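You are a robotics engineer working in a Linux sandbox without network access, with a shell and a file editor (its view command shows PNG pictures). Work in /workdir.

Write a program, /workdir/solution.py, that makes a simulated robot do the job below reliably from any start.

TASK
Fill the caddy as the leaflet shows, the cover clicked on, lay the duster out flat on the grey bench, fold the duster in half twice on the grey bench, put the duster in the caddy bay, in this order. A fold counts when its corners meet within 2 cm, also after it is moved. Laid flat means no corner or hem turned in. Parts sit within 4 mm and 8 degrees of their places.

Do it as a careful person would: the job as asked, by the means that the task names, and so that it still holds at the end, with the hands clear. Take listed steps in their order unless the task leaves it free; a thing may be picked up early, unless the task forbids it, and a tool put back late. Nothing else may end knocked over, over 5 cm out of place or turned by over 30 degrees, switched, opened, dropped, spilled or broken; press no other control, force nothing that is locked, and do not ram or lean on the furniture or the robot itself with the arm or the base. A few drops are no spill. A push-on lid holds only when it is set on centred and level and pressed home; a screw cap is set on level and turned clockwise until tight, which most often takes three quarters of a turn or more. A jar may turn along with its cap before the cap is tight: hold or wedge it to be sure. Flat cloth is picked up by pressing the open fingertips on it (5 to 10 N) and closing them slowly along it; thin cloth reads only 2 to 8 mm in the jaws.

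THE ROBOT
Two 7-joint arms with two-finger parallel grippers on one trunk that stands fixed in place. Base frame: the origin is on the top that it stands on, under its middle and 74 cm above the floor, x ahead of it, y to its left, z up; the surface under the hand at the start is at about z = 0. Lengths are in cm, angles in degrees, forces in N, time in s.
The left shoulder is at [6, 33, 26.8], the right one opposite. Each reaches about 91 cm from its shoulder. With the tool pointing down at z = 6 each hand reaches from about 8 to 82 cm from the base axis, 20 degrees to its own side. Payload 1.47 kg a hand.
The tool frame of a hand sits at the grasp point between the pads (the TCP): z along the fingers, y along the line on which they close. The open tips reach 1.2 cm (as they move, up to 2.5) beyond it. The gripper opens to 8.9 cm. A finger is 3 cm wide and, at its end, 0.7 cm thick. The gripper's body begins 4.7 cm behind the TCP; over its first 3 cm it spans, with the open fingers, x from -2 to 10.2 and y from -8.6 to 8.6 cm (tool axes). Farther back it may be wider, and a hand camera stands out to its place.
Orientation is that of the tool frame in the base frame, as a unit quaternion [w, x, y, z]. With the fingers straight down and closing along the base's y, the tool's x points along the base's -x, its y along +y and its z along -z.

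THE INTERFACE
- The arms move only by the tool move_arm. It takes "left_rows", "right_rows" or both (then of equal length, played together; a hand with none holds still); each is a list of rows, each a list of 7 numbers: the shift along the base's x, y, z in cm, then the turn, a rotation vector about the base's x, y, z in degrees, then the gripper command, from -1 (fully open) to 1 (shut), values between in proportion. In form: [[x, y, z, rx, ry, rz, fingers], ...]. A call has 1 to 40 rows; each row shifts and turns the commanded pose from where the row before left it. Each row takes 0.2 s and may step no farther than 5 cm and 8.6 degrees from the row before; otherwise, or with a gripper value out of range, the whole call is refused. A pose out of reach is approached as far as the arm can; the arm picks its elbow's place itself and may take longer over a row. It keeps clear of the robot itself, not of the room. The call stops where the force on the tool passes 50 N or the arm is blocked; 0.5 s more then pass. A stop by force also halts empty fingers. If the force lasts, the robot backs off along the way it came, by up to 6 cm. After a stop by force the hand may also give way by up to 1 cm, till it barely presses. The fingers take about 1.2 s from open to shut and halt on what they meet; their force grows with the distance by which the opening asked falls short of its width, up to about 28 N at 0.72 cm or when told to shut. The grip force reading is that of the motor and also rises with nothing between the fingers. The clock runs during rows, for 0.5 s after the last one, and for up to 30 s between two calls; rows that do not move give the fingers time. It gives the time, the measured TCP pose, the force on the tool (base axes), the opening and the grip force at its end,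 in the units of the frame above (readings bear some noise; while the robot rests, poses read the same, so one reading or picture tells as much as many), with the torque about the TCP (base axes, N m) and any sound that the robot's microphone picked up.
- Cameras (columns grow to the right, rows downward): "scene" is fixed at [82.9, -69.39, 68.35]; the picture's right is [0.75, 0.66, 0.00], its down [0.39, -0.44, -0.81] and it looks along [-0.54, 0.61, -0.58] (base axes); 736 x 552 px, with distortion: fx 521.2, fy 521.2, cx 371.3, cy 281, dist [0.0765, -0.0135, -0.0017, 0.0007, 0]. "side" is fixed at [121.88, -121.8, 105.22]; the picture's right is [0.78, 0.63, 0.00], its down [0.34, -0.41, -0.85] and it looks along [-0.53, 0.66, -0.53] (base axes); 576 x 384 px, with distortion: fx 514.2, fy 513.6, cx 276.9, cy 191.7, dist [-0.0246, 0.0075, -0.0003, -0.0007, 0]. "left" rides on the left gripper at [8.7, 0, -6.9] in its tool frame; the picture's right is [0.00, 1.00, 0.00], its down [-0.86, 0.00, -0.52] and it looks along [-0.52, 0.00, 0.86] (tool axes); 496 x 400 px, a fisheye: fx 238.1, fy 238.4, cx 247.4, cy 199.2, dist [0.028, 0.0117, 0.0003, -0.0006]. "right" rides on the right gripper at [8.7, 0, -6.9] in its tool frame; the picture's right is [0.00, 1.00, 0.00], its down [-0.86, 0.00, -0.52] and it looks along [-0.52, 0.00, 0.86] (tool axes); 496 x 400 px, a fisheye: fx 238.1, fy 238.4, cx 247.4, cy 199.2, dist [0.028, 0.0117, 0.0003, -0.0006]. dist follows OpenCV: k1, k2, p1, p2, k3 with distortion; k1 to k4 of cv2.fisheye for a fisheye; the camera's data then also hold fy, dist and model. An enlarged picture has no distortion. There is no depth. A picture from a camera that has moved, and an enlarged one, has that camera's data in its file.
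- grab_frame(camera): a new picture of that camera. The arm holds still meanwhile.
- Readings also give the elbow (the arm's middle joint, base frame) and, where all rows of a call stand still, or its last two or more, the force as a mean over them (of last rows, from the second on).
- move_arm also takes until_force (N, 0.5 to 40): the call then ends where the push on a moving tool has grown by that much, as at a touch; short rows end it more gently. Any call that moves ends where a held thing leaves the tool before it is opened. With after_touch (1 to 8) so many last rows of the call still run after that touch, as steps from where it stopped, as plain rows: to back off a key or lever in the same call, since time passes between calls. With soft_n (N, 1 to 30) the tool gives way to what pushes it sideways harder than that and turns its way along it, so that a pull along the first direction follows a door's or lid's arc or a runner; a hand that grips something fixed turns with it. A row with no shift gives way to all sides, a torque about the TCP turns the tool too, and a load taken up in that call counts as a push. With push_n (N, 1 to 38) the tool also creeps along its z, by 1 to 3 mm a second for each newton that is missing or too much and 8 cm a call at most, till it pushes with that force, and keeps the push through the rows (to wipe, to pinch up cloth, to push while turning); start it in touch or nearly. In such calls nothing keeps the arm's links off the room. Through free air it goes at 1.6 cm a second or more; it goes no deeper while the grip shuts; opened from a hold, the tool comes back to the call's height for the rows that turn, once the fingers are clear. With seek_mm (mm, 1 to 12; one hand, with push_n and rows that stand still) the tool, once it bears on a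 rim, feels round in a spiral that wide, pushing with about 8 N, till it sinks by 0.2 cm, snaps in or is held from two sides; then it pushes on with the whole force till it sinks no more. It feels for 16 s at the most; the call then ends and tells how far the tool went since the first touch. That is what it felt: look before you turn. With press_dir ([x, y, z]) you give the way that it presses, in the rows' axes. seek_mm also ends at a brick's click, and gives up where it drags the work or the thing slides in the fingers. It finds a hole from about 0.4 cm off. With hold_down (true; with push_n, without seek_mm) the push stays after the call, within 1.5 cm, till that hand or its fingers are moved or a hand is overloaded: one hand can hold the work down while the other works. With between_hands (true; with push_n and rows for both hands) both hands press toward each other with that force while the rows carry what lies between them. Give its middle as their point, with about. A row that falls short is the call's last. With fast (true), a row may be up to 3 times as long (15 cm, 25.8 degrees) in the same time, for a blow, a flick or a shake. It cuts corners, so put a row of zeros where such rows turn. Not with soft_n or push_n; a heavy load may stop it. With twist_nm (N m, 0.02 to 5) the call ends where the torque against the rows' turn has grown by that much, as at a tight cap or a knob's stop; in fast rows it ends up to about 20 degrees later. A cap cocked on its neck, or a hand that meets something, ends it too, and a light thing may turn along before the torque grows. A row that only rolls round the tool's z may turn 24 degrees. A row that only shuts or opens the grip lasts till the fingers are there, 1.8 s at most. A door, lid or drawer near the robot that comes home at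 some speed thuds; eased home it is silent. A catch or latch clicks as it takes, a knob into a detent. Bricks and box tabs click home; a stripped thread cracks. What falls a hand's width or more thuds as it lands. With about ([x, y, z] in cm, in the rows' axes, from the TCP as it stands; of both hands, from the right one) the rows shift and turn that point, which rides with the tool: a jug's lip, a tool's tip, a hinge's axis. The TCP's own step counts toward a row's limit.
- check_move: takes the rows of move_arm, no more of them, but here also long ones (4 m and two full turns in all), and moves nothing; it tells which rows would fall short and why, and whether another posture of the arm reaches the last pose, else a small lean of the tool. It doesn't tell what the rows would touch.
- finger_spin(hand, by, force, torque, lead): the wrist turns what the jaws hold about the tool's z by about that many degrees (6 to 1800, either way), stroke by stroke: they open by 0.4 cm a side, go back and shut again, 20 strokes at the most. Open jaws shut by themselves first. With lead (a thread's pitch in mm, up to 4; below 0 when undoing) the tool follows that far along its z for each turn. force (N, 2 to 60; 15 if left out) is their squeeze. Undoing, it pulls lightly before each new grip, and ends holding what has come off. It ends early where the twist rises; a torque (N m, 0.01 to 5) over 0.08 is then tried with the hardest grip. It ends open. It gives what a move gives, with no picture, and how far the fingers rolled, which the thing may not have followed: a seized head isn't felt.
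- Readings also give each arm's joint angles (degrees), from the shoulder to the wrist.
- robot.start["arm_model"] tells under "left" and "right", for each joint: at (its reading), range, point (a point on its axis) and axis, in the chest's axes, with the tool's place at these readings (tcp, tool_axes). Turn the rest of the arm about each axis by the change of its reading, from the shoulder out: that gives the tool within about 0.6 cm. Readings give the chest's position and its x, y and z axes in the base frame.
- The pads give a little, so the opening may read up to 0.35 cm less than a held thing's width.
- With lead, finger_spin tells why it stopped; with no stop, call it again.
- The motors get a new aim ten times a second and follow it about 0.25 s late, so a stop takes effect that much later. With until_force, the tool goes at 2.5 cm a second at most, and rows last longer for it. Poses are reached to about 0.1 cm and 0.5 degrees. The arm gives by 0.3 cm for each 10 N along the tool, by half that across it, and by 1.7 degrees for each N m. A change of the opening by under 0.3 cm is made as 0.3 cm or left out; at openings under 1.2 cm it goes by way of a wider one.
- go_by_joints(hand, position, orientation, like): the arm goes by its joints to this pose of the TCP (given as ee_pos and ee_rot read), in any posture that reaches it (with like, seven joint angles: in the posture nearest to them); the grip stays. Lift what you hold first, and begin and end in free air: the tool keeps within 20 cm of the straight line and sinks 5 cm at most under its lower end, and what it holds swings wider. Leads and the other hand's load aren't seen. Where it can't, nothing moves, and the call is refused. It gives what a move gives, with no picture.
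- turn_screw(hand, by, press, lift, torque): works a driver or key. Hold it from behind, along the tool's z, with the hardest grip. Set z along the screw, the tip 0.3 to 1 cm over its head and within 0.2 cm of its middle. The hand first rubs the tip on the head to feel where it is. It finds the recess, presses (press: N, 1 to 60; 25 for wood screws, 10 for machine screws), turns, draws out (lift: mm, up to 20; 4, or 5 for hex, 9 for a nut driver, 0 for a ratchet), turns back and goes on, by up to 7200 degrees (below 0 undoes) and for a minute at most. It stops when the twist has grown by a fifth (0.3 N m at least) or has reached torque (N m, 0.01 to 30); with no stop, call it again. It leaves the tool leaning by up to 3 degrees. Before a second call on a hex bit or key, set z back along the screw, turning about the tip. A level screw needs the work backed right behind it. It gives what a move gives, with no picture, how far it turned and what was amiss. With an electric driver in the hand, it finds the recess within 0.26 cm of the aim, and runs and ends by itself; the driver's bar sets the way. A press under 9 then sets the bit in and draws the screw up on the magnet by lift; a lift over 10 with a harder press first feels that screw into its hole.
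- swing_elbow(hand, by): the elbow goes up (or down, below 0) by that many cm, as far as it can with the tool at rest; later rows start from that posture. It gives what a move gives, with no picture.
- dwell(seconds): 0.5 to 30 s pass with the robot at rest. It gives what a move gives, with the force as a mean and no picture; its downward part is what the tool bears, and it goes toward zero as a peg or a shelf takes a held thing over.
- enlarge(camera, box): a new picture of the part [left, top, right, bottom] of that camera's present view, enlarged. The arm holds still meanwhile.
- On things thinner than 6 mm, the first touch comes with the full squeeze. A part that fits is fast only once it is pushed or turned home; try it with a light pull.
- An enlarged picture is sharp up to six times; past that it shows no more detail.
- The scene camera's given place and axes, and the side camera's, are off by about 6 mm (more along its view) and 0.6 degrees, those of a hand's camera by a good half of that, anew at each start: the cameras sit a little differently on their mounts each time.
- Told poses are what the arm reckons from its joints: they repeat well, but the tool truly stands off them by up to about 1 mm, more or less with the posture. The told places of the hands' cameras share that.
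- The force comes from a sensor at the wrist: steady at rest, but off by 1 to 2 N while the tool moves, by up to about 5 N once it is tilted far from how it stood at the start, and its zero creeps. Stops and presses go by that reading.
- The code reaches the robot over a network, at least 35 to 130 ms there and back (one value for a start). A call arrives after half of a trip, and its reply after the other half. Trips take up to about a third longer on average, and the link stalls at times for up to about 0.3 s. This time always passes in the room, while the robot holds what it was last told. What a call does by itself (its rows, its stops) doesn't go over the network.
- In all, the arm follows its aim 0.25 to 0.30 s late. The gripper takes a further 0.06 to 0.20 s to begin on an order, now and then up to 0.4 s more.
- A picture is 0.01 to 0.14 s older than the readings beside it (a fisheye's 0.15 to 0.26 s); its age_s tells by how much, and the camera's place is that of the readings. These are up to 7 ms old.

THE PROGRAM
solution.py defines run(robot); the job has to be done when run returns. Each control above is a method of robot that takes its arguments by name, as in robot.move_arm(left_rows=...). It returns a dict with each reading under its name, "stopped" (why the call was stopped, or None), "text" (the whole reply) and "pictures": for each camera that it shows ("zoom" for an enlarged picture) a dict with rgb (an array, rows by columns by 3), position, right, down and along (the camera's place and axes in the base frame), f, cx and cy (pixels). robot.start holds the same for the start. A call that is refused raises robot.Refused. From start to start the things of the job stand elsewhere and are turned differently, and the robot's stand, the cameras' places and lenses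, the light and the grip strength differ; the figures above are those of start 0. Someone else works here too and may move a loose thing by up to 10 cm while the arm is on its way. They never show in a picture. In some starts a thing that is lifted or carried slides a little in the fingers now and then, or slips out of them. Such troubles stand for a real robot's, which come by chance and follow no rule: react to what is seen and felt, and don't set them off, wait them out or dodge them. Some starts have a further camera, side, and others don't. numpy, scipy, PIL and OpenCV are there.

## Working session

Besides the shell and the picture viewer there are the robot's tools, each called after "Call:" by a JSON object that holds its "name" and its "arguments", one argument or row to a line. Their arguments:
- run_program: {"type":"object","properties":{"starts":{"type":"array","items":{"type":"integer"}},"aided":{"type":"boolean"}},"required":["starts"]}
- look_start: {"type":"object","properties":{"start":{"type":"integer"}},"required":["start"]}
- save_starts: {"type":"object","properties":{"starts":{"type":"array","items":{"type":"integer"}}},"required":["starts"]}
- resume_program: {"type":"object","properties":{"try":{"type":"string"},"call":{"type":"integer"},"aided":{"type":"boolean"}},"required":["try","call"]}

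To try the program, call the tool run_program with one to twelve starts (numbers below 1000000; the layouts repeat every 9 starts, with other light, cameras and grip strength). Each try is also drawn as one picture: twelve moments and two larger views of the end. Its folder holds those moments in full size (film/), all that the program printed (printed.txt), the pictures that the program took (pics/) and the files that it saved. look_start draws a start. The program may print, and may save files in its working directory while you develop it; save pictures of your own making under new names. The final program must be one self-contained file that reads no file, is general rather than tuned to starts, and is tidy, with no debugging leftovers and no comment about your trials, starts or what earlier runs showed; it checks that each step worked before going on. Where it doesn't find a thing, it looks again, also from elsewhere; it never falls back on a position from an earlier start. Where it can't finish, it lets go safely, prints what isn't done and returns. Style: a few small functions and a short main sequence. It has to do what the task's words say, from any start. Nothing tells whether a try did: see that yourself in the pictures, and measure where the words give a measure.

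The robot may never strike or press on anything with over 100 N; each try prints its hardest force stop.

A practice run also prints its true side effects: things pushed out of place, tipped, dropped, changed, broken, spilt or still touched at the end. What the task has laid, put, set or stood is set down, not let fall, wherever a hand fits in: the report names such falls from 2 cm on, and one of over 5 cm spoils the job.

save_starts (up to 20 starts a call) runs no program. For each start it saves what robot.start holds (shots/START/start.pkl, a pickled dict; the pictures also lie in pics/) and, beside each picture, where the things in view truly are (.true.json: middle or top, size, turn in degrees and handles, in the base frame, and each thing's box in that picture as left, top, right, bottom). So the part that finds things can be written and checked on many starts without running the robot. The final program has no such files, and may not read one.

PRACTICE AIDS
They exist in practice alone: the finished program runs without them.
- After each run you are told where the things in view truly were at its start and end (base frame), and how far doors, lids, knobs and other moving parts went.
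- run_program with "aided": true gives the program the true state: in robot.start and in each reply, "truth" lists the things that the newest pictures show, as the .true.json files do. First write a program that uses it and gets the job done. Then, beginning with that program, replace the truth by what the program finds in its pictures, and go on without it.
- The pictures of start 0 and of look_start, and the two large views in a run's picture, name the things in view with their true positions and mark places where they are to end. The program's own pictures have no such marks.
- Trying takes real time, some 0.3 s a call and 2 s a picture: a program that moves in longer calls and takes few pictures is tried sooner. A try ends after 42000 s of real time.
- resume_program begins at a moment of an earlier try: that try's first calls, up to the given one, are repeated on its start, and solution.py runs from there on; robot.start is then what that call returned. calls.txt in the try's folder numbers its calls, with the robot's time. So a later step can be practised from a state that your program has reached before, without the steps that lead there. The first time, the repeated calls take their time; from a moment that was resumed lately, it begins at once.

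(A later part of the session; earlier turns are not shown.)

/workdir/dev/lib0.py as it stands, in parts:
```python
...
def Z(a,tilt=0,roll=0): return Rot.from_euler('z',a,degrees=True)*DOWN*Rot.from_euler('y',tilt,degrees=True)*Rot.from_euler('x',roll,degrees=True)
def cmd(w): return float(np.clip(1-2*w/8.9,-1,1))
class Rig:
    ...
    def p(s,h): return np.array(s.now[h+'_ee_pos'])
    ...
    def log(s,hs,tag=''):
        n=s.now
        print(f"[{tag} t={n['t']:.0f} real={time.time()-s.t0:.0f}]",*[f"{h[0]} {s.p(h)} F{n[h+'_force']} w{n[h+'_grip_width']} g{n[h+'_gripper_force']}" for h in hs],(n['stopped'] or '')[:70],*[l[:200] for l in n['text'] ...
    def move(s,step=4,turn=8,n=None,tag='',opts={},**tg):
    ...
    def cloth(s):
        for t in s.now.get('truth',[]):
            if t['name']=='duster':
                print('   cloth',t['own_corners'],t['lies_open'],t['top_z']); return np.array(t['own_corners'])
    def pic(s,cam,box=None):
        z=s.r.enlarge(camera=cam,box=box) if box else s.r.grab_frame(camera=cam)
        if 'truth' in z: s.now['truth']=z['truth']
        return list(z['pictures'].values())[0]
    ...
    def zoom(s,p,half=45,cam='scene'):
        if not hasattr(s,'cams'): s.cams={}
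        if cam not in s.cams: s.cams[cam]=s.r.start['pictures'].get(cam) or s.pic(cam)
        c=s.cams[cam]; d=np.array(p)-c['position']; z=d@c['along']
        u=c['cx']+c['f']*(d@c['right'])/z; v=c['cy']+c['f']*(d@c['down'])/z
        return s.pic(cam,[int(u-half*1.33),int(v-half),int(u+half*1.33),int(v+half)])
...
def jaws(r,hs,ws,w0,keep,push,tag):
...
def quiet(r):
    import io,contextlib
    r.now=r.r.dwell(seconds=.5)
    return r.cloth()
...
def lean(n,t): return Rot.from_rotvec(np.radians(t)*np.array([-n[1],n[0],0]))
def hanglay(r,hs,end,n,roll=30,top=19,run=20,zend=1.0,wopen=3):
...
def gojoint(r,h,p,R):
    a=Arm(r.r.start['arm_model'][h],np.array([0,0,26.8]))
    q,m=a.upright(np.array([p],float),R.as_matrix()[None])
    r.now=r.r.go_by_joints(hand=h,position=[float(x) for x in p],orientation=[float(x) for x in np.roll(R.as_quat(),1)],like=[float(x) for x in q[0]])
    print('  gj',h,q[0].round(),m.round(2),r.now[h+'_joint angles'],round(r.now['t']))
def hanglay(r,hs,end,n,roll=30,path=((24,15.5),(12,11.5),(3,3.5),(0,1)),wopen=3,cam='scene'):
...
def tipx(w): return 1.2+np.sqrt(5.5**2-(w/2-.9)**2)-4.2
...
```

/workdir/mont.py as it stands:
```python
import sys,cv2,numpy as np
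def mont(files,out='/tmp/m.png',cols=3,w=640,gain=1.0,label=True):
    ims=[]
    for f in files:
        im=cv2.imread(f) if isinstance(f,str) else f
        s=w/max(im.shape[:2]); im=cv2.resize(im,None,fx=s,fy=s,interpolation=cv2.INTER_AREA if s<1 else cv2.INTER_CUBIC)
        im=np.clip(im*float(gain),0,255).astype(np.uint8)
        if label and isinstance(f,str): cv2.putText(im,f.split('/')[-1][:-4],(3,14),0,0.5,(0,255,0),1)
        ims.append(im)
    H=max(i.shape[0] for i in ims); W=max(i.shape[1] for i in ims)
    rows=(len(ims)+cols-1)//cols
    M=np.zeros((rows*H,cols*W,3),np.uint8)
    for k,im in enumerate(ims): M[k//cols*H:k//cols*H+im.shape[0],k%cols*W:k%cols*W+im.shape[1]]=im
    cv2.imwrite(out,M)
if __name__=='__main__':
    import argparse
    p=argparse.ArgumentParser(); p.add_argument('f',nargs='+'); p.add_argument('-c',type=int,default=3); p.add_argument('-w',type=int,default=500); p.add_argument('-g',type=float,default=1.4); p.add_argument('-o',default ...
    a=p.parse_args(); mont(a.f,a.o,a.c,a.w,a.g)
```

View /tmp/m.png

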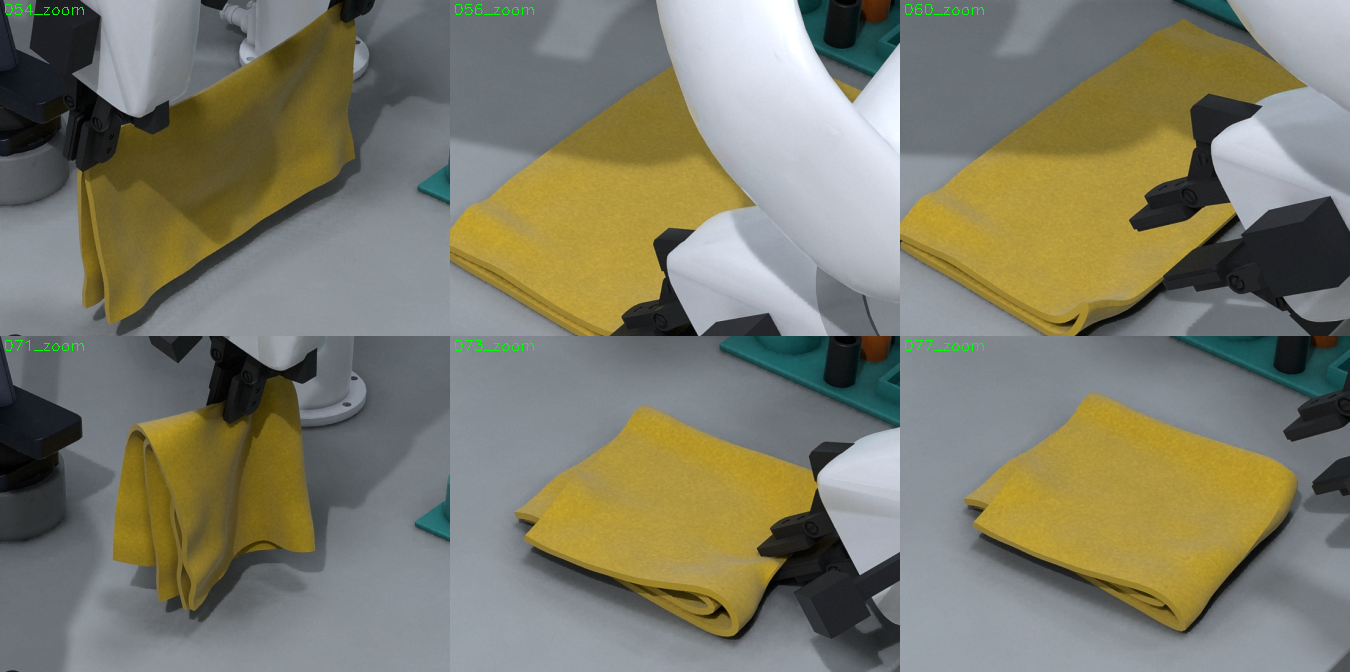

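```bash
cd /workdir
cat >> dev/lib0.py <<'E'
def rel(c):
    m=c.mean(0); h=max(np.linalg.norm(a[:2]-b[:2]) for a in c for b in c); d=max(np.linalg.norm(a-b) for a in c for b in c)
    print('   rel',(c-[*m[:2],0]).round(1).tolist(),'maxh %.1f max3 %.1f'%(h,d))
E
cat > dev/e13.py <<'E'
def run(robot):
    r=Rig(robot)
    c=quiet(r);rel(c)
    m=np.array([38.2,3.2]); w=8.0
    r.move(left=[((*m,14),Z(0),cmd(w)),((*m,5.2),)])
    jaws(r,['left'],[w]*6+list(np.linspace(w,1.5,14)[1:])+[0,0,0],w,{'left':(0,0)},10,'pinch')
    r.zoom((*m,2),45);rel(r.cloth())
    r.move(left=((*m,16),),step=1.5); r.zoom((*m,9),45);rel(r.cloth())
    r.move(left=((*m,4.5),),step=1.5)
    jaws(r,['left'],[0]*4+list(np.linspace(2.5,w,10)),0,{'left':(0,0)},5,'open')
    r.move(left=((*m,16),),step=1.5); r.zoom((*m,2),45);rel(r.cloth())
E
cat dev/lib0.py dev/kin.py dev/e13.py > solution.py; tail -1 runs/018_start0/calls.txt
```

```text
57 123.5 s enlarge
```

Call:
{"name": "resume_program", "arguments": {
  "try": "runs/018_start0",
  "call": 57,
  "aided": true
}}

```text
start 0: the program ran to its end; ended at 153 s after 11 calls; force stops 0; side effects: none; picture: runs/022_start0/film.png
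truly, at the start (base frame, cm): pump bottle middle [33.5, -36.5, 6.6], turned 111.0 degrees; slim black marker middle [29.2, -25.3, 6.9], turned 111.0 degrees; slim orange marker middle [31.2, -30.4, 6.9], turned 111.0 degrees; red eraser middle [39.7, -24.6, 2.5], turned 111.0 degrees; pump cover middle [43.2, -33.9, 2.6], turned 111.0 degrees; duster middle [27.4, 2.8, 2.0], its own corners [[36.1, 7.5, 0.3], [35.7, -2.5, 0.4], [17.6, -3.1, 0.3], [26.1, 14.9, 0.6]], 29% lying open; grey bench top [12.6, -2.0, 0.0], turned -90.0 degrees; caddy bay top [37.6, 39.0, 0.6], turned 90.0 degrees; cleaning caddy middle [37.6, 35.0, 2.0], turned 90.0 degrees; small parts board middle [36.4, -30.1, 1.9], turned 111.0 degrees
truly, at the end (base frame, cm): pump bottle middle [33.5, -36.5, 6.6], turned 111.0 degrees; slim black marker middle [29.2, -25.3, 6.9], turned 111.0 degrees; slim orange marker middle [31.2, -30.4, 6.9], turned 111.0 degrees; red eraser middle [39.7, -24.6, 2.5], turned 111.0 degrees; pump cover middle [43.2, -33.9, 2.6], turned 111.0 degrees; duster middle [39.1, 1.9, 1.7], its own corners [[31.9, -4.5, 2.1], [32.8, -3.9, 0.3], [31.5, -2.9, 0.5], [31.0, -3.3, 0.9]], 25% lying open; grey bench top [12.6, -2.0, 0.0], turned -90.0 degrees; caddy bay top [37.6, 39.0, 0.6], turned 90.0 degrees; small parts board middle [36.4, -30.1, 1.9], turned 111.0 degrees; cleaning caddy middle [37.6, 35.0, 2.0], turned 90.0 degrees
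   cloth [[32.3, -4.7, 2.0], [32.9, -3.3, 0.3], [31.5, -2.8, 0.5], [31.0, -3.0, 0.9]] 0.28 3.4
   rel [[0.4, -1.2, 2.0], [1.0, 0.2, 0.3], [-0.4, 0.7, 0.5], [-0.9, 0.5, 0.9]] maxh 2.1 max3 2.5
[ t=128 real=3] l [38.18  3.18  5.26] F[0.1, -0.1, 0.0] w7.96 g0.1 
[pinch t=136 real=40] l [38.42  2.97  3.84] F[0.6, 0.4, 9.7] w1.96 g25.8 
   cloth [[33.3, -2.5, 1.9], [33.5, -1.1, 0.3], [31.9, -0.7, 0.7], [31.5, -0.9, 1.1]] 0.18 5.2
   rel [[0.8, -1.2, 1.9], [1.0, 0.2, 0.3], [-0.6, 0.6, 0.7], [-1.0, 0.4, 1.1]] maxh 2.4 max3 2.6
[ t=138 real=57] l [38.    3.44 15.39] F[0.1, -0.2, -0.7] w1.92 g24.3 
   cloth [[31.9, -0.8, 10.7], [32.7, 2.0, 8.1], [31.2, 2.0, 10.0], [30.9, 0.2, 11.1]] 0.15 16.6
   rel [[0.2, -1.6, 10.7], [1.0, 1.2, 8.1], [-0.5, 1.2, 10.0], [-0.8, -0.7, 11.1]] maxh 2.9 max3 3.9
[ t=141 real=72] l [38.22  3.2   4.61] F[-0.3, 0.6, 2.6] w1.92 g24.0 
[open t=151 real=116] l [38.23  3.18  3.22] F[-0.3, 0.3, 1.4] w8.0 g0.2 
[ t=153 real=119] l [38.22  3.21 16.01] F[-0.2, -0.1, -0.1] w8.0 g0.1 
   cloth [[31.9, -4.5, 2.1], [32.8, -3.9, 0.3], [31.5, -2.9, 0.5], [31.0, -3.3, 0.9]] 0.25 4.6
   rel [[0.1, -0.8, 2.1], [1.0, -0.2, 0.3], [-0.3, 0.8, 0.5], [-0.8, 0.4, 0.9]] maxh 1.9 max3 2.3
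```

```bash
cd /workdir; cat > z.sh <<'E'
#!/bin/bash
d=$(ls -d runs/* | tail -1); echo $d; tail -1 $d/calls.txt
python3 mont.py $(ls $d/pics/*zoom.png) -w ${1:-400} -c ${2:-4}
E
chmod +x z.sh; ./z.sh
```

```text
runs/022_start0
68 153.2 s enlarge
```

View /tmp/m.png

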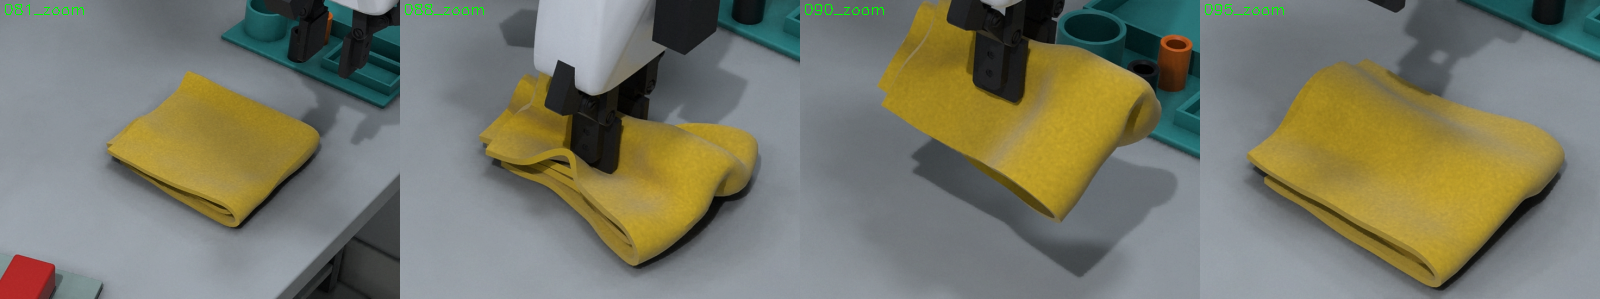

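```bash
cd /workdir
cat >> dev/lib0.py <<'E'
def widepinch(r,h,m,R,w=8.8,push=10,h0=2):
    r.move(**{h:[((*m,12),R,cmd(w)),((*m,tipx(w)+h0),)]})
    jaws(r,[h],[w]*6+list(np.linspace(w,1.5,15)[1:])+[0,0,0],w,{h:(0,0)},push,'pinch')
E
cat > dev/e14.py <<'E'
def run(robot):
    r=Rig(robot)
    c=quiet(r); n=np.array([1.,0])
    gojoint(r,'right',(30,-42,30),Z(-40)); gojoint(r,'left',(38,3.3,15),Z(0))
    m=np.array([38.0,3.3])
    widepinch(r,'left',m,Z(0),h0=1.3)
    r.move(left=[((*m,14),),((34,3.3,15),Z(90))],step=2,turn=6)
    c=hanglay(r,('left',),{'left':np.array([41,3.3])},n,lift=0,roll=45,path=((17,11.5,.3),(8,7.5,1),(2,3,1),(0,1.8,1)),wopen=3.5);rel(c)
E
cat dev/lib0.py dev/kin.py dev/e14.py > solution.py
```

```text
(no output)
```

Call:
{"name": "resume_program", "arguments": {
  "try": "runs/017_start0",
  "call": 41,
  "aided": true
}}

```text
start 0: the program ran to its end; ended at 121 s after 14 calls; force stops 0; side effects: none; picture: runs/023_start0/film.png
truly, at the start (base frame, cm): pump bottle middle [33.5, -36.5, 6.6], turned 111.0 degrees; slim black marker middle [29.2, -25.3, 6.9], turned 111.0 degrees; slim orange marker middle [31.2, -30.4, 6.9], turned 111.0 degrees; red eraser middle [39.7, -24.6, 2.5], turned 111.0 degrees; pump cover middle [43.2, -33.9, 2.6], turned 111.0 degrees; duster middle [27.4, 2.8, 2.0], its own corners [[36.1, 7.5, 0.3], [35.7, -2.5, 0.4], [17.6, -3.1, 0.3], [26.1, 14.9, 0.6]], 29% lying open; grey bench top [12.6, -2.0, 0.0], turned -90.0 degrees; caddy bay top [37.6, 39.0, 0.6], turned 90.0 degrees; cleaning caddy middle [37.6, 35.0, 2.0], turned 90.0 degrees; small parts board middle [36.4, -30.1, 1.9], turned 111.0 degrees
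truly, at the end (base frame, cm): pump bottle middle [33.5, -36.5, 6.6], turned 111.0 degrees; slim black marker middle [29.2, -25.3, 6.9], turned 111.0 degrees; slim orange marker middle [31.2, -30.4, 6.9], turned 111.0 degrees; red eraser middle [39.7, -24.6, 2.5], turned 111.0 degrees; pump cover middle [43.2, -33.9, 2.6], turned 111.0 degrees; duster middle [37.1, 3.7, 1.4], its own corners [[29.7, -3.7, 1.9], [31.4, -3.3, 0.4], [29.9, -2.3, 0.3], [29.2, -2.2, 0.8]], 26% lying open; grey bench top [12.6, -2.0, 0.0], turned -90.0 degrees; caddy bay top [37.6, 39.0, 0.6], turned 90.0 degrees; small parts board middle [36.4, -30.1, 1.9], turned 111.0 degrees; cleaning caddy middle [37.6, 35.0, 2.0], turned 90.0 degrees
   cloth [[31.6, 18.0, 1.1], [31.4, -11.5, 0.8], [32.1, -11.5, 0.3], [32.5, 18.3, 0.3]] 0.51 3.1
  gj right [ -21.  -45.    0.  142.    0.   83. -161.] [0.] [-17.3, -44.9, -2.2, 142.0, -1.5, 82.8, -158.7] 94
  gj left [  43.   -0.    0.  131.   -0.   49. -137.] [0.] [43.9, -0.4, -1.0, 131.2, -0.1, 49.0, -137.2] 96
[ t=98 real=7] l [38.    3.34  2.59] F[0.2, -0.3, 0.3] w8.8 g0.0 
[pinch t=106 real=34] l [38.22  3.11  3.14] F[-0.9, 0.3, 10.8] w1.27 g25.4 
[ t=111 real=57] l [33.71  3.5  14.41] F[0.1, -0.2, -0.6] w1.23 g25.0 
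[hang t=113 real=63] l [24.63  3.28 14.88] F[0.1, -0.3, -0.4] w1.2 g23.4 
   cloth [[20.8, -4.0, 3.0], [27.3, -2.6, 1.5], [25.8, -1.9, 0.9], [23.3, -2.5, 1.1]] 0.1 15.8
[lay t=117 real=83] l [42.75  3.38  3.52] F[-0.5, -0.3, 1.0] w1.16 g23.4 
   cloth [[30.0, -3.7, 1.9], [31.7, -3.3, 0.4], [30.1, -2.3, 0.3], [29.5, -2.2, 0.8]] 0.24 4.9
[ t=118 real=88] l [41.77  3.35  4.54] F[0.3, -0.1, -0.1] w3.48 g0.0 
[ t=121 real=92] l [46.75  3.37 12.54] F[0.0, 0.0, -0.3] w3.48 g0.0 
   cloth [[29.7, -3.7, 1.9], [31.4, -3.3, 0.4], [29.9, -2.3, 0.3], [29.2, -2.2, 0.8]] 0.26 3.5
   d [2.3, 1.8, 0.9, 1.9, 2.1, 2.5]
   rel [[-0.4, -0.8, 1.9], [1.3, -0.4, 0.4], [-0.2, 0.6, 0.3], [-0.9, 0.7, 0.8]] maxh 2.5 max3 2.5
```

```bash
cd /workdir; ./z.sh
```

```text
runs/023_start0
55 120.8 s enlarge
```

View /tmp/m.png

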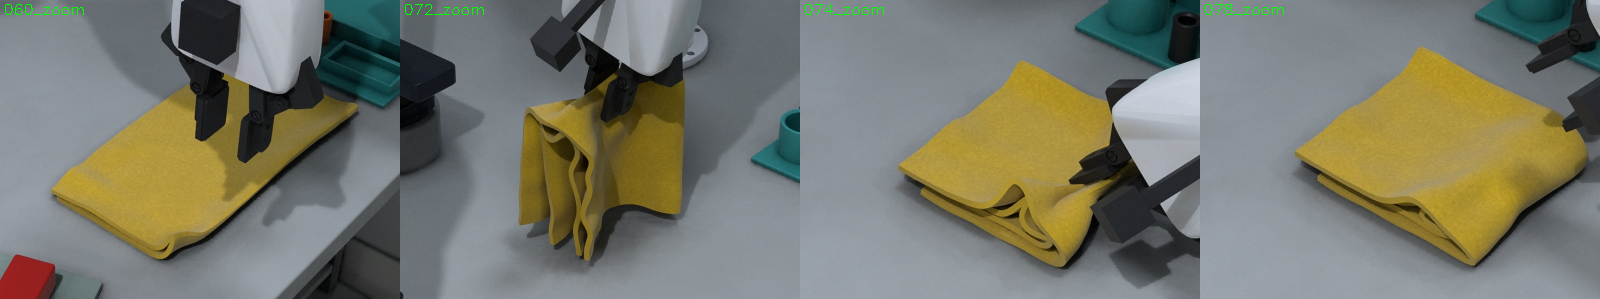

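```bash
cd /workdir
cat > dev/e15.py <<'E'
import io,contextlib
def run(robot):
  r=Rig(robot)
  def st(tag):
    r.pic('scene',[300,200,480,330]) if tag in('hang','end') else setattr(r,'now',robot.dwell(seconds=.5))
    with contextlib.redirect_stdout(io.StringIO()): c=r.cloth()
    print(tag,r.now['left_grip_width'],r.now['left_gripper_force'],'c0-c3',(c[0]-c[3]).round(1),'c1-c2',(c[1]-c[2]).round(1),'c3-c2',(c[3]-c[2]).round(1),'z',c[:,2]);return c
  r.log=lambda *a,**k:None
  n=np.array([1.,0]); m=np.array([X,3.3]); h='left'
  r.move(left=[((*m,8),Z(0),cmd(W0)),((*m,tipx(W0)+1.3),)])
  st('start')
  jaws(r,[h],[W0]*6+list(np.arange(W0-.5,max(W1,1.3)+.29,-.5))+[W1]*3,W0,{h:(0,0)},PUSH,'pinch'); st('pinch')
  r.move(left=((*m,18),),step=2); st('hang')
  r.move(left=((30,3.3,19),Z(90)),step=2,turn=8)
  def pose(back,z,u):
        R=lean(n,ROLL*u)*Z(90); return (np.r_[44-back,3.3,z]-R.apply([0,0,2.45]),R)
  r.move(left=[pose(*w) for w in ((20,15.5,0),(11,11.5,.5),(3,3.8,1),(0,1.6,1))],step=1.5,turn=5); st('laid')
  up=np.r_[-n*np.cos(np.radians(ROLL)),np.sin(np.radians(ROLL))]
  r.move(left=(r.p(h)+up,None,cmd(3)),n=3)
  r.move(left=[(r.p(h)+[*(n*3),2],),(r.p(h)+[*(n*5),9],)],step=1.5)
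  rel(st('end'))
E
(cat dev/lib0.py dev/kin.py dev/e15.py; echo "X,W0,W1,PUSH,ROLL=34.5,5.2,0,10,40") > solution.py; sed -n 42,46p runs/023_start0/calls.txt
```

```text
42 90.4 s dwell
43 93.8 s go_by_joints
44 96.0 s go_by_joints
45 98.2 s move_arm
46 106.0 s move_arm
```

Call:
{"name": "resume_program", "arguments": {
  "try": "runs/023_start0",
  "call": 44,
  "aided": true
}}

```text
start 0: the program ran to its end; ended at 122 s after 12 calls; force stops 0; side effects: none; picture: runs/024_start0/film.png
truly, at the start (base frame, cm): pump bottle middle [33.5, -36.5, 6.6], turned 111.0 degrees; slim black marker middle [29.2, -25.3, 6.9], turned 111.0 degrees; slim orange marker middle [31.2, -30.4, 6.9], turned 111.0 degrees; red eraser middle [39.7, -24.6, 2.5], turned 111.0 degrees; pump cover middle [43.2, -33.9, 2.6], turned 111.0 degrees; duster middle [27.4, 2.8, 2.0], its own corners [[36.1, 7.5, 0.3], [35.7, -2.5, 0.4], [17.6, -3.1, 0.3], [26.1, 14.9, 0.6]], 29% lying open; grey bench top [12.6, -2.0, 0.0], turned -90.0 degrees; caddy bay top [37.6, 39.0, 0.6], turned 90.0 degrees; cleaning caddy middle [37.6, 35.0, 2.0], turned 90.0 degrees; small parts board middle [36.4, -30.1, 1.9], turned 111.0 degrees
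truly, at the end (base frame, cm): pump bottle middle [33.5, -36.5, 6.6], turned 111.0 degrees; slim black marker middle [29.2, -25.3, 6.9], turned 111.0 degrees; slim orange marker middle [31.2, -30.4, 6.9], turned 111.0 degrees; red eraser middle [39.7, -24.6, 2.5], turned 111.0 degrees; pump cover middle [43.2, -33.9, 2.6], turned 111.0 degrees; duster middle [37.8, 6.2, 1.5], its own corners [[31.9, -2.4, 1.7], [33.7, -0.5, 0.3], [30.6, -0.2, 0.3], [30.4, -0.6, 0.8]], 26% lying open; grey bench top [12.6, -2.0, 0.0], turned -90.0 degrees; caddy bay top [37.6, 39.0, 0.6], turned 90.0 degrees; small parts board middle [36.4, -30.1, 1.9], turned 111.0 degrees; cleaning caddy middle [37.6, 35.0, 2.0], turned 90.0 degrees
start 5.2 0.0 c0-c3 [-0.9 -0.3  0.8] c1-c2 [-0.7  0.   0.5] c3-c2 [ 0.4 29.8  0. ] z [1.1 0.8 0.3 0.3]
pinch 1.04 25.5 c0-c3 [-0.8 -0.6  0.8] c1-c2 [-0.6  0.3  0.5] c3-c2 [ 0.1 24.   0. ] z [1.1 0.8 0.3 0.3]
hang 1.0 24.1 c0-c3 [-1.7  0.6  1.3] c1-c2 [ 0.  -1.5  1.3] c3-c2 [0.  1.6 0.3] z [3.3 3.  1.7 2. ]
laid 0.92 22.5 c0-c3 [ 1.6 -1.7  0.8] c1-c2 [ 3.  -0.3  0. ] c3-c2 [-0.2 -0.5  0.5] z [1.6 0.3 0.3 0.8]
end 3.04 0.1 c0-c3 [ 1.5 -1.8  0.9] c1-c2 [ 3.1 -0.3  0. ] c3-c2 [-0.2 -0.4  0.5] z [1.7 0.3 0.3 0.8]
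   rel [[0.2, -1.5, 1.7], [2.1, 0.4, 0.3], [-1.0, 0.7, 0.3], [-1.2, 0.3, 0.8]] maxh 3.3 max3 3.3
```

```bash
cd /workdir; (cat dev/lib0.py dev/kin.py dev/e15.py; echo "X,W0,W1,PUSH,ROLL=36.5,5.2,1.25,10,40") > solution.py
```

```text
(no output)
```

Call:
{"name": "resume_program", "arguments": {
  "try": "runs/023_start0",
  "call": 44,
  "aided": true
}}

```text
start 0: the program ran to its end; ended at 121 s after 12 calls; force stops 0; side effects: none; picture: runs/025_start0/film.png
truly, at the start (base frame, cm): pump bottle middle [33.5, -36.5, 6.6], turned 111.0 degrees; slim black marker middle [29.2, -25.3, 6.9], turned 111.0 degrees; slim orange marker middle [31.2, -30.4, 6.9], turned 111.0 degrees; red eraser middle [39.7, -24.6, 2.5], turned 111.0 degrees; pump cover middle [43.2, -33.9, 2.6], turned 111.0 degrees; duster middle [27.4, 2.8, 2.0], its own corners [[36.1, 7.5, 0.3], [35.7, -2.5, 0.4], [17.6, -3.1, 0.3], [26.1, 14.9, 0.6]], 29% lying open; grey bench top [12.6, -2.0, 0.0], turned -90.0 degrees; caddy bay top [37.6, 39.0, 0.6], turned 90.0 degrees; cleaning caddy middle [37.6, 35.0, 2.0], turned 90.0 degrees; small parts board middle [36.4, -30.1, 1.9], turned 111.0 degrees
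truly, at the end (base frame, cm): pump bottle middle [33.5, -36.5, 6.6], turned 111.0 degrees; slim black marker middle [29.2, -25.3, 6.9], turned 111.0 degrees; slim orange marker middle [31.2, -30.4, 6.9], turned 111.0 degrees; red eraser middle [39.7, -24.6, 2.5], turned 111.0 degrees; pump cover middle [43.2, -33.9, 2.6], turned 111.0 degrees; duster middle [38.0, 4.8, 1.3], its own corners [[31.3, -2.9, 2.0], [33.5, -2.3, 0.4], [30.3, -1.7, 0.3], [30.0, -1.6, 0.8]], 27% lying open; grey bench top [12.6, -2.0, 0.0], turned -90.0 degrees; caddy bay top [37.6, 39.0, 0.6], turned 90.0 degrees; small parts board middle [36.4, -30.1, 1.9], turned 111.0 degrees; cleaning caddy middle [37.6, 35.0, 2.0], turned 90.0 degrees
start 5.2 0.0 c0-c3 [-0.9 -0.3  0.8] c1-c2 [-0.7  0.   0.5] c3-c2 [ 0.4 29.8  0. ] z [1.1 0.8 0.3 0.3]
pinch 1.44 8.4 c0-c3 [-0.8 -0.5  0.8] c1-c2 [-0.7  0.   0.5] c3-c2 [-0.5 25.1  0. ] z [1.1 0.8 0.3 0.3]
hang 1.33 3.8 c0-c3 [-1.4  1.   1.5] c1-c2 [-0.3 -0.9  0.5] c3-c2 [-0.1  1.1  0. ] z [3.2 2.2 1.7 1.7]
laid 1.27 2.8 c0-c3 [ 1.3 -1.3  1.3] c1-c2 [ 3.3 -0.6  0.1] c3-c2 [-0.3  0.1  0.5] z [2.1 0.4 0.3 0.8]
end 3.04 0.0 c0-c3 [ 1.3 -1.3  1.2] c1-c2 [ 3.2 -0.6  0.1] c3-c2 [-0.3  0.1  0.5] z [2.  0.4 0.3 0.8]
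   rel [[0.0, -0.8, 2.0], [2.2, -0.2, 0.4], [-1.0, 0.4, 0.3], [-1.3, 0.5, 0.8]] maxh 3.6 max3 3.6
```

```bash
cd /workdir; python3 mont.py runs/02[45]_start0/pics/*zoom.png -w 400 -c 4
```

```text
(no output)
```

View /tmp/m.png

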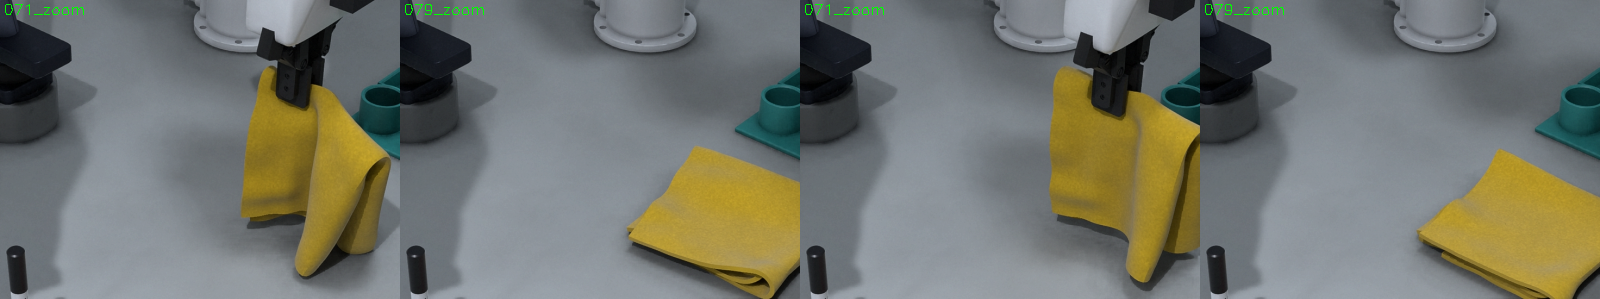

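```bash
cd /workdir
cat > dev/e16.py <<'E'
def run(robot):
    r=Rig(robot)
    c=quiet(r); n=np.array([0,1.])
    def both(cx,cy,a,z):
        e=14.15*np.array([np.cos(np.radians(a)),np.sin(np.radians(a))])
        return ((*(np.array([cx,cy])+e),z),Z(a)),((*(np.array([cx,cy])-e),z),Z(a-180))
    W=[both(30,3,90,19.5)]+[both(33,3-9*f,90-90*f,19.5) for f in np.linspace(1/6,1,6)]
    r.move(left=[w[0] for w in W],right=[w[1] for w in W],step=2.5,turn=5)
    print(r.now['left_joint angles'],r.now['right_joint angles'])
    c=hanglay(r,('left','right'),{'left':np.array([47.15,11]),'right':np.array([18.85,11.])},n,roll=20,lift=0,path=((20,15.5,0),(10,11.5,.5),(3,3.8,1),(0,1.2,1)))
    print(r.now['left_joint angles'],r.now['right_joint angles'])
    r.move(left=(r.p('left')+[0,5,12],Z(0)),right=(r.p('right')+[0,-8,12],Z(-180)))
    gojoint(r,'right',(27,-16,22),Z(-90));gojoint(r,'right',(27,-16,22),Z(90)); gojoint(r,'left',(27,18,22),Z(-90))
    r.zoom((33,4,1),60);r.cloth()
E
cat dev/lib0.py dev/kin.py dev/e16.py > solution.py
```

```text
(no output)
```

Call:
{"name": "resume_program", "arguments": {
  "try": "runs/017_start0",
  "call": 34,
  "aided": true
}}

```text
start 0: the program ran to its end; ended at 110 s after 15 calls; force stops 0; side effects: none; picture: runs/026_start0/film.png
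truly, at the start (base frame, cm): pump bottle middle [33.5, -36.5, 6.6], turned 111.0 degrees; slim black marker middle [29.2, -25.3, 6.9], turned 111.0 degrees; slim orange marker middle [31.2, -30.4, 6.9], turned 111.0 degrees; red eraser middle [39.7, -24.6, 2.5], turned 111.0 degrees; pump cover middle [43.2, -33.9, 2.6], turned 111.0 degrees; duster middle [27.4, 2.8, 2.0], its own corners [[36.1, 7.5, 0.3], [35.7, -2.5, 0.4], [17.6, -3.1, 0.3], [26.1, 14.9, 0.6]], 29% lying open; grey bench top [12.6, -2.0, 0.0], turned -90.0 degrees; caddy bay top [37.6, 39.0, 0.6], turned 90.0 degrees; cleaning caddy middle [37.6, 35.0, 2.0], turned 90.0 degrees; small parts board middle [36.4, -30.1, 1.9], turned 111.0 degrees
truly, at the end (base frame, cm): pump bottle middle [33.5, -36.5, 6.6], turned 111.0 degrees; slim black marker middle [29.2, -25.3, 6.9], turned 111.0 degrees; slim orange marker middle [31.2, -30.4, 6.9], turned 111.0 degrees; red eraser middle [39.7, -24.6, 2.5], turned 111.0 degrees; pump cover middle [43.2, -33.9, 2.6], turned 111.0 degrees; duster middle [33.2, 4.4, 0.7], its own corners [[48.0, -1.8, 0.3], [18.3, -1.8, 0.3], [18.5, -2.7, 0.7], [48.2, -2.4, 1.1]], 52% lying open; grey bench top [12.6, -2.0, 0.0], turned -90.0 degrees; caddy bay top [37.6, 39.0, 0.6], turned 90.0 degrees; small parts board middle [36.4, -30.1, 1.9], turned 111.0 degrees; cleaning caddy middle [37.6, 35.0, 2.0], turned 90.0 degrees; caddy leaflet middle [-15.2, -26.8, 13.3], turned 85.0 degrees
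   cloth [[20.8, 17.9, 2.9], [20.4, -11.4, 2.5], [22.5, -11.4, 2.5], [22.3, 18.1, 2.8]] 0.1 17.5
[ t=86 real=24] l [47.14 -6.05 19.48] F[0.1, 0.1, -0.2] w0.4 g27.9 r [18.87 -5.98 19.59] F[0.1, 0.1, 0.0] w0.4 g28.6 
[45.4, 20.0, -2.2, 96.6, 0.8, 63.3, -136.9] [31.6, -37.5, 30.1, 151.1, 19.6, 63.9, 47.0]
[hang t=87 real=28] l [47.2  -9.03 19.05] F[0.1, -0.1, -0.2] w0.4 g27.8 r [18.78 -9.05 18.87] F[0.2, 0.2, 0.0] w0.4 g27.8 
   cloth [[47.9, -8.1, 3.3], [18.6, -7.5, 2.9], [18.6, -9.8, 2.8], [48.1, -9.6, 3.3]] 0.1 17.8
[lay t=92 real=45] l [47.07 11.84  3.48] F[0.1, -0.4, 0.5] w0.4 g27.8 r [18.9  11.8   3.57] F[0.1, 0.1, 0.0] w0.4 g28.0 
   cloth [[48.0, -1.7, 0.3], [18.3, -1.7, 0.3], [18.5, -2.6, 0.7], [48.2, -2.3, 1.2]] 0.51 2.4
[ t=93 real=50] l [47.13 10.95  3.78] F[0.2, -0.1, 0.0] w2.6 g0.1 r [18.9  10.96  3.88] F[0.3, 0.2, -0.1] w2.6 g0.1 
[ t=95 real=54] l [47.12 13.29  4.1 ] F[0.1, -0.3, -0.1] w2.6 g0.1 r [18.8  11.99  3.98] F[0.2, 0.3, 0.1] w2.6 g0.0  right hand out of reach, approached as far as the arm can: row 2 (row 2: the arm would meet the other arm; short by 1.2 cm and 0.0 degrees)
   cloth [[48.0, -1.8, 0.3], [18.3, -1.8, 0.3], [18.5, -2.7, 0.7], [48.2, -2.4, 1.1]] 0.51 2.7
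   d [29.7, 1.0, 29.7, 1.0, 29.5, 29.9]
[-26.9, 20.6, 46.3, 138.0, 11.8, 21.8, -173.9] [40.7, 37.1, 40.8, 106.8, -29.3, 67.9, 96.0]
[ t=96 real=58] l [47.1  18.36 16.14] F[0.1, -0.1, 0.2] w2.6 g0.1 r [18.84  3.92 15.92] F[-0.1, 0.1, -0.1] w2.6 g0.1 
  gj right [ 39. -41.   0. 153.   0.  68. -51.] [0.] [38.3, -40.9, 0.5, 153.0, 0.5, 68.0, -51.5] 99
  gj right [ 39. -41.   0. 153.   0.  68. 129.] [0.] [36.1, -41.1, 2.4, 153.2, 1.7, 67.8, 127.0] 104
  gj left [ 36. -44.   0. 155.  -0.  69. 126.] [0.] [32.8, -44.1, 2.4, 154.8, 1.7, 69.2, 123.7] 110
   cloth [[48.0, -1.8, 0.3], [18.3, -1.8, 0.3], [18.5, -2.7, 0.7], [48.2, -2.4, 1.1]] 0.52 2.6
```

```bash
cd /workdir; ./z.sh
```

```text
runs/026_start0
49 109.9 s enlarge
```

View /tmp/m.png

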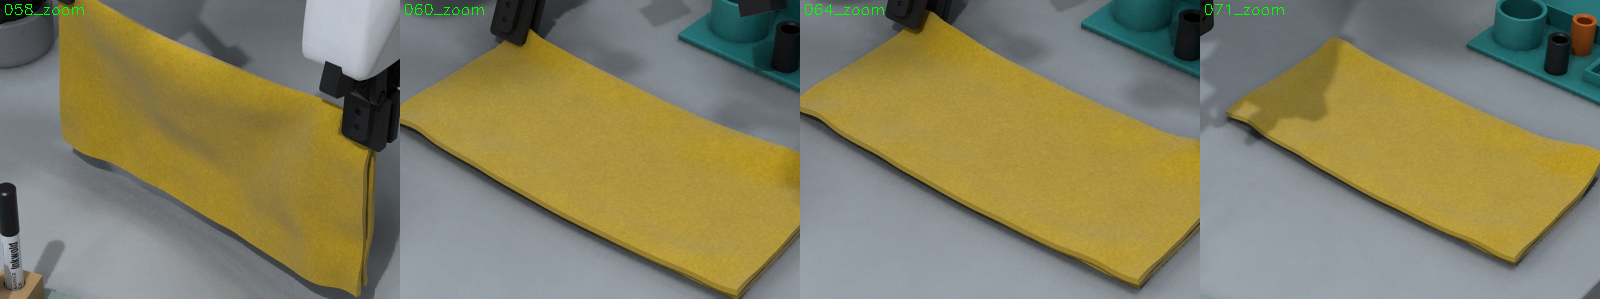

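```bash
cd /workdir
cat > dev/e17.py <<'E'
def run(robot):
    r=Rig(robot)
    c=quiet(r); n=np.array([1.,0]); w=4.5; T=-15
    R0={'left':Z(-90,T),'right':Z(90,T)}; Y={'left':9.0,'right':-.2}; x0=18.4+.5+w/2
    def pose(h,x,z,roll):
        R=lean(n,roll)*R0[h]; return (np.r_[x,Y[h],z]-R.apply([0,0,2.45]),R)
    r.move(**{h:[(*pose(h,x0,10,0),cmd(w)),pose(h,x0,2.2,0)] for h in Y},tag='above')
    jaws(r,Y,[w]*7+list(np.linspace(w,1.3,8)[1:])+[0,0,0,0],w,{h:n for h in Y},10,'pinch')
    r.zoom((24,4,2),50);r.cloth()
    r.move(**{h:[pose(h,24,3.5,3),pose(h,27,7,15),pose(h,34,9.5,35)] for h in Y},step=1.5,turn=5)
    r.zoom((32,4,4),55);r.cloth()
    r.move(**{h:[pose(h,41,7,45),pose(h,44.3,3,45)] for h in Y},step=1.5,turn=5)
    r.zoom((40,4,2),50);r.cloth()
    r.move(**{h:(r.p(h)+[-.8,0,.8],None,cmd(3.2)) for h in Y},n=3)
    r.move(**{h:[(r.p(h)+[4,0,3],),pose(h,50,14,20)] for h in Y},step=1.5)
    r.zoom((41,4,2),45);rel(r.cloth())
E
cat dev/lib0.py dev/kin.py dev/e17.py > solution.py
```

```text
(no output)
```

Call:
{"name": "resume_program", "arguments": {
  "try": "runs/026_start0",
  "call": 49,
  "aided": true
}}

```text
start 0: the program ran to its end; ended at 127 s after 12 calls; force stops 0; side effects: none; picture: runs/027_start0/film.png
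truly, at the start (base frame, cm): pump bottle middle [33.5, -36.5, 6.6], turned 111.0 degrees; slim black marker middle [29.2, -25.3, 6.9], turned 111.0 degrees; slim orange marker middle [31.2, -30.4, 6.9], turned 111.0 degrees; red eraser middle [39.7, -24.6, 2.5], turned 111.0 degrees; pump cover middle [43.2, -33.9, 2.6], turned 111.0 degrees; duster middle [27.4, 2.8, 2.0], its own corners [[36.1, 7.5, 0.3], [35.7, -2.5, 0.4], [17.6, -3.1, 0.3], [26.1, 14.9, 0.6]], 29% lying open; grey bench top [12.6, -2.0, 0.0], turned -90.0 degrees; caddy bay top [37.6, 39.0, 0.6], turned 90.0 degrees; cleaning caddy middle [37.6, 35.0, 2.0], turned 90.0 degrees; small parts board middle [36.4, -30.1, 1.9], turned 111.0 degrees
truly, at the end (base frame, cm): pump bottle middle [33.5, -36.5, 6.6], turned 111.0 degrees; slim black marker middle [29.2, -25.3, 6.9], turned 111.0 degrees; slim orange marker middle [31.2, -30.4, 6.9], turned 111.0 degrees; red eraser middle [39.7, -24.6, 2.5], turned 111.0 degrees; pump cover middle [43.2, -33.9, 2.6], turned 111.0 degrees; duster middle [41.3, 4.2, 1.3], its own corners [[47.7, -1.9, 0.3], [47.6, -2.3, 2.2], [48.9, -3.2, 1.6], [47.9, -3.1, 0.9]], 27% lying open; grey bench top [12.6, -2.0, 0.0], turned -90.0 degrees; caddy bay top [37.6, 39.0, 0.6], turned 90.0 degrees; cleaning caddy middle [37.6, 35.0, 2.0], turned 90.0 degrees; small parts board middle [36.4, -30.1, 1.9], turned 111.0 degrees
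   cloth [[48.0, -1.8, 0.3], [18.3, -1.8, 0.3], [18.5, -2.7, 0.7], [48.2, -2.4, 1.1]] 0.52 2.6
[above t=113 real=2] l [21.17  9.56  4.61] F[0.2, -0.2, 0.3] w4.52 g0.0 r [21.03 -0.85  4.6 ] F[0.0, -0.3, 0.0] w4.45 g0.2 
[pinch t=117 real=24] l [23.48  9.09  3.3 ] F[-1.8, -0.9, 9.1] w0.88 g28.0 r [23.37 -0.24  3.37] F[-2.6, -1.0, 11.0] w0.92 g27.6 
   cloth [[47.8, -2.0, 0.3], [22.2, -1.1, 0.1], [22.9, -2.0, 0.5], [48.0, -2.6, 1.1]] 0.44 2.9
[ t=120 real=48] l [35.22  9.48 11.22] F[-0.4, -5.3, -0.2] w0.72 g23.1 r [35.27 -0.69 11.19] F[0.5, 5.2, -0.1] w0.81 g24.7 
   cloth [[47.8, -2.0, 0.3], [32.2, -1.7, 7.6], [33.3, -2.3, 9.0], [48.0, -2.6, 1.2]] 0.3 10.4
[ t=123 real=64] l [45.88  9.5   4.77] F[-0.4, -5.9, 0.2] w0.68 g23.6 r [45.89 -0.7   4.69] F[-0.2, 5.7, 0.1] w0.75 g24.2 
   cloth [[47.8, -1.7, 0.3], [41.9, -1.7, 2.4], [43.6, -2.3, 2.9], [48.0, -2.9, 1.1]] 0.25 4.0
[ t=125 real=70] l [45.14  9.98  5.54] F[0.1, -0.2, -0.1] w3.24 g0.0 r [45.23 -1.15  5.43] F[0.0, 0.2, 0.1] w3.16 g0.1 
[ t=127 real=76] l [50.87  9.6  16.24] F[0.2, -0.3, 0.2] w3.24 g0.1 r [50.71 -0.83 16.22] F[-0.1, 0.1, 0.0] w3.16 g0.1 
   cloth [[47.7, -1.9, 0.3], [47.6, -2.3, 2.2], [48.9, -3.2, 1.6], [47.9, -3.1, 0.9]] 0.27 3.7
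   rel [[-0.3, 0.7, 0.3], [-0.4, 0.3, 2.2], [0.9, -0.6, 1.6], [-0.1, -0.5, 0.9]] maxh 1.8 max3 2.2
```

```bash
cd /workdir; ./z.sh 450 3
```

```text
runs/027_start0
61 127.5 s enlarge
```

View /tmp/m.png

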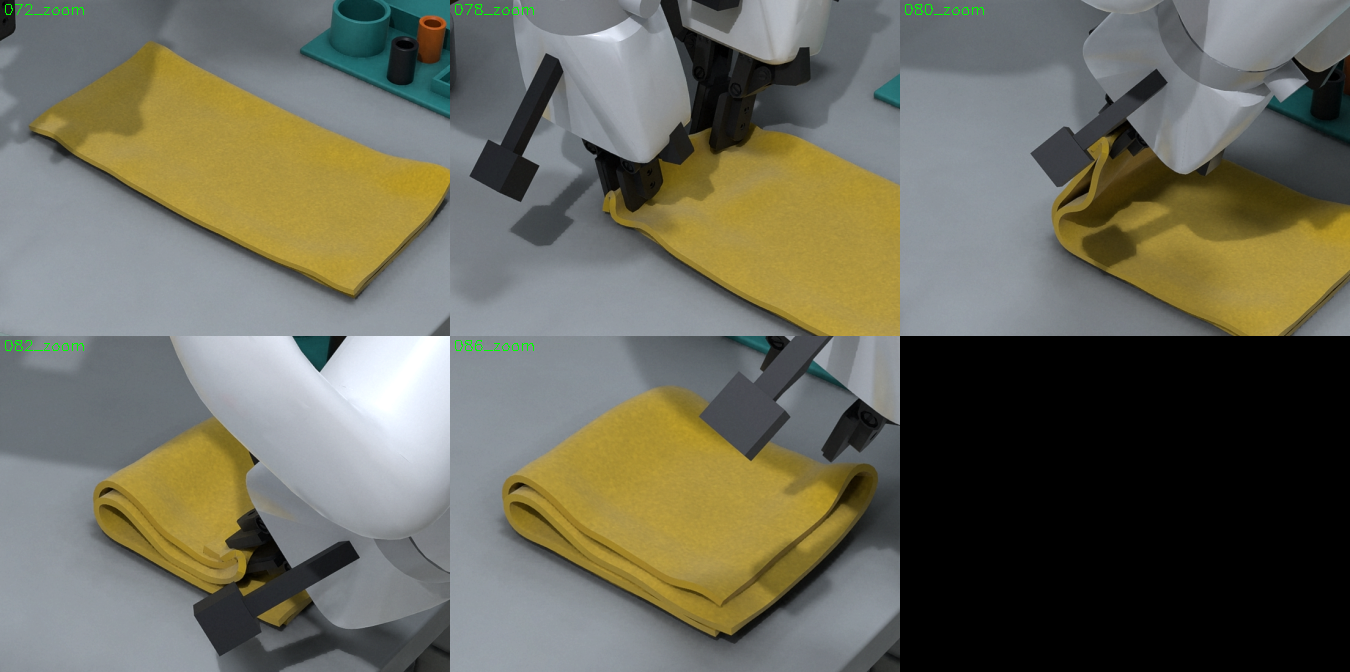

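```bash
cd /workdir
cat > dev/e18.py <<'E'
import io,contextlib
def run(robot):
    r=Rig(robot)
    def st(tag):
        r.now=robot.dwell(seconds=.5)
        with contextlib.redirect_stdout(io.StringIO()): c=r.cloth()
        print(tag,'far',(c[3]-c[0]).round(1),'near',(c[2]-c[1]).round(1),c[:2,1],[t['top_z'] for t in r.now['truth'] if t['name']=='duster']);return c
    r.pic('scene',[330,220,500,340]); st('start')
    r.move(right=((27,-25,25),))
    h='left'
    def press(x,y,dy,push=4):
        r.move(left=[((x,y,8),Z(-90+0),1),((x,y,4.6),)])
        rows=[[0,0,0,0,0,0,1]]*7+([[0,dy/5,0,0,0,0,1]]*5 if dy else [])
        r.now=robot.move_arm(left_rows=rows,push_n=push); r.log([h],'press')
        r.move(left=(r.p(h)+[0,0,4],),step=2)
    r.log=lambda *a,**k:None
    press(46.8,10.3,0); st('press far')
    press(33,10.0,0); st('press mid')
    r.move(left=[((20,5,8),),((20,5,3.7),),((20,13.5,3.7),),((20,13.5,8),)],step=1.2); st('skim near')
    press(46.8,9,2.5,2); st('wipe far')
    r.move(left=((30,20,20),));r.pic('scene',[330,220,500,340])
E
cat dev/lib0.py dev/kin.py dev/e18.py > solution.py
```

```text
(no output)
```

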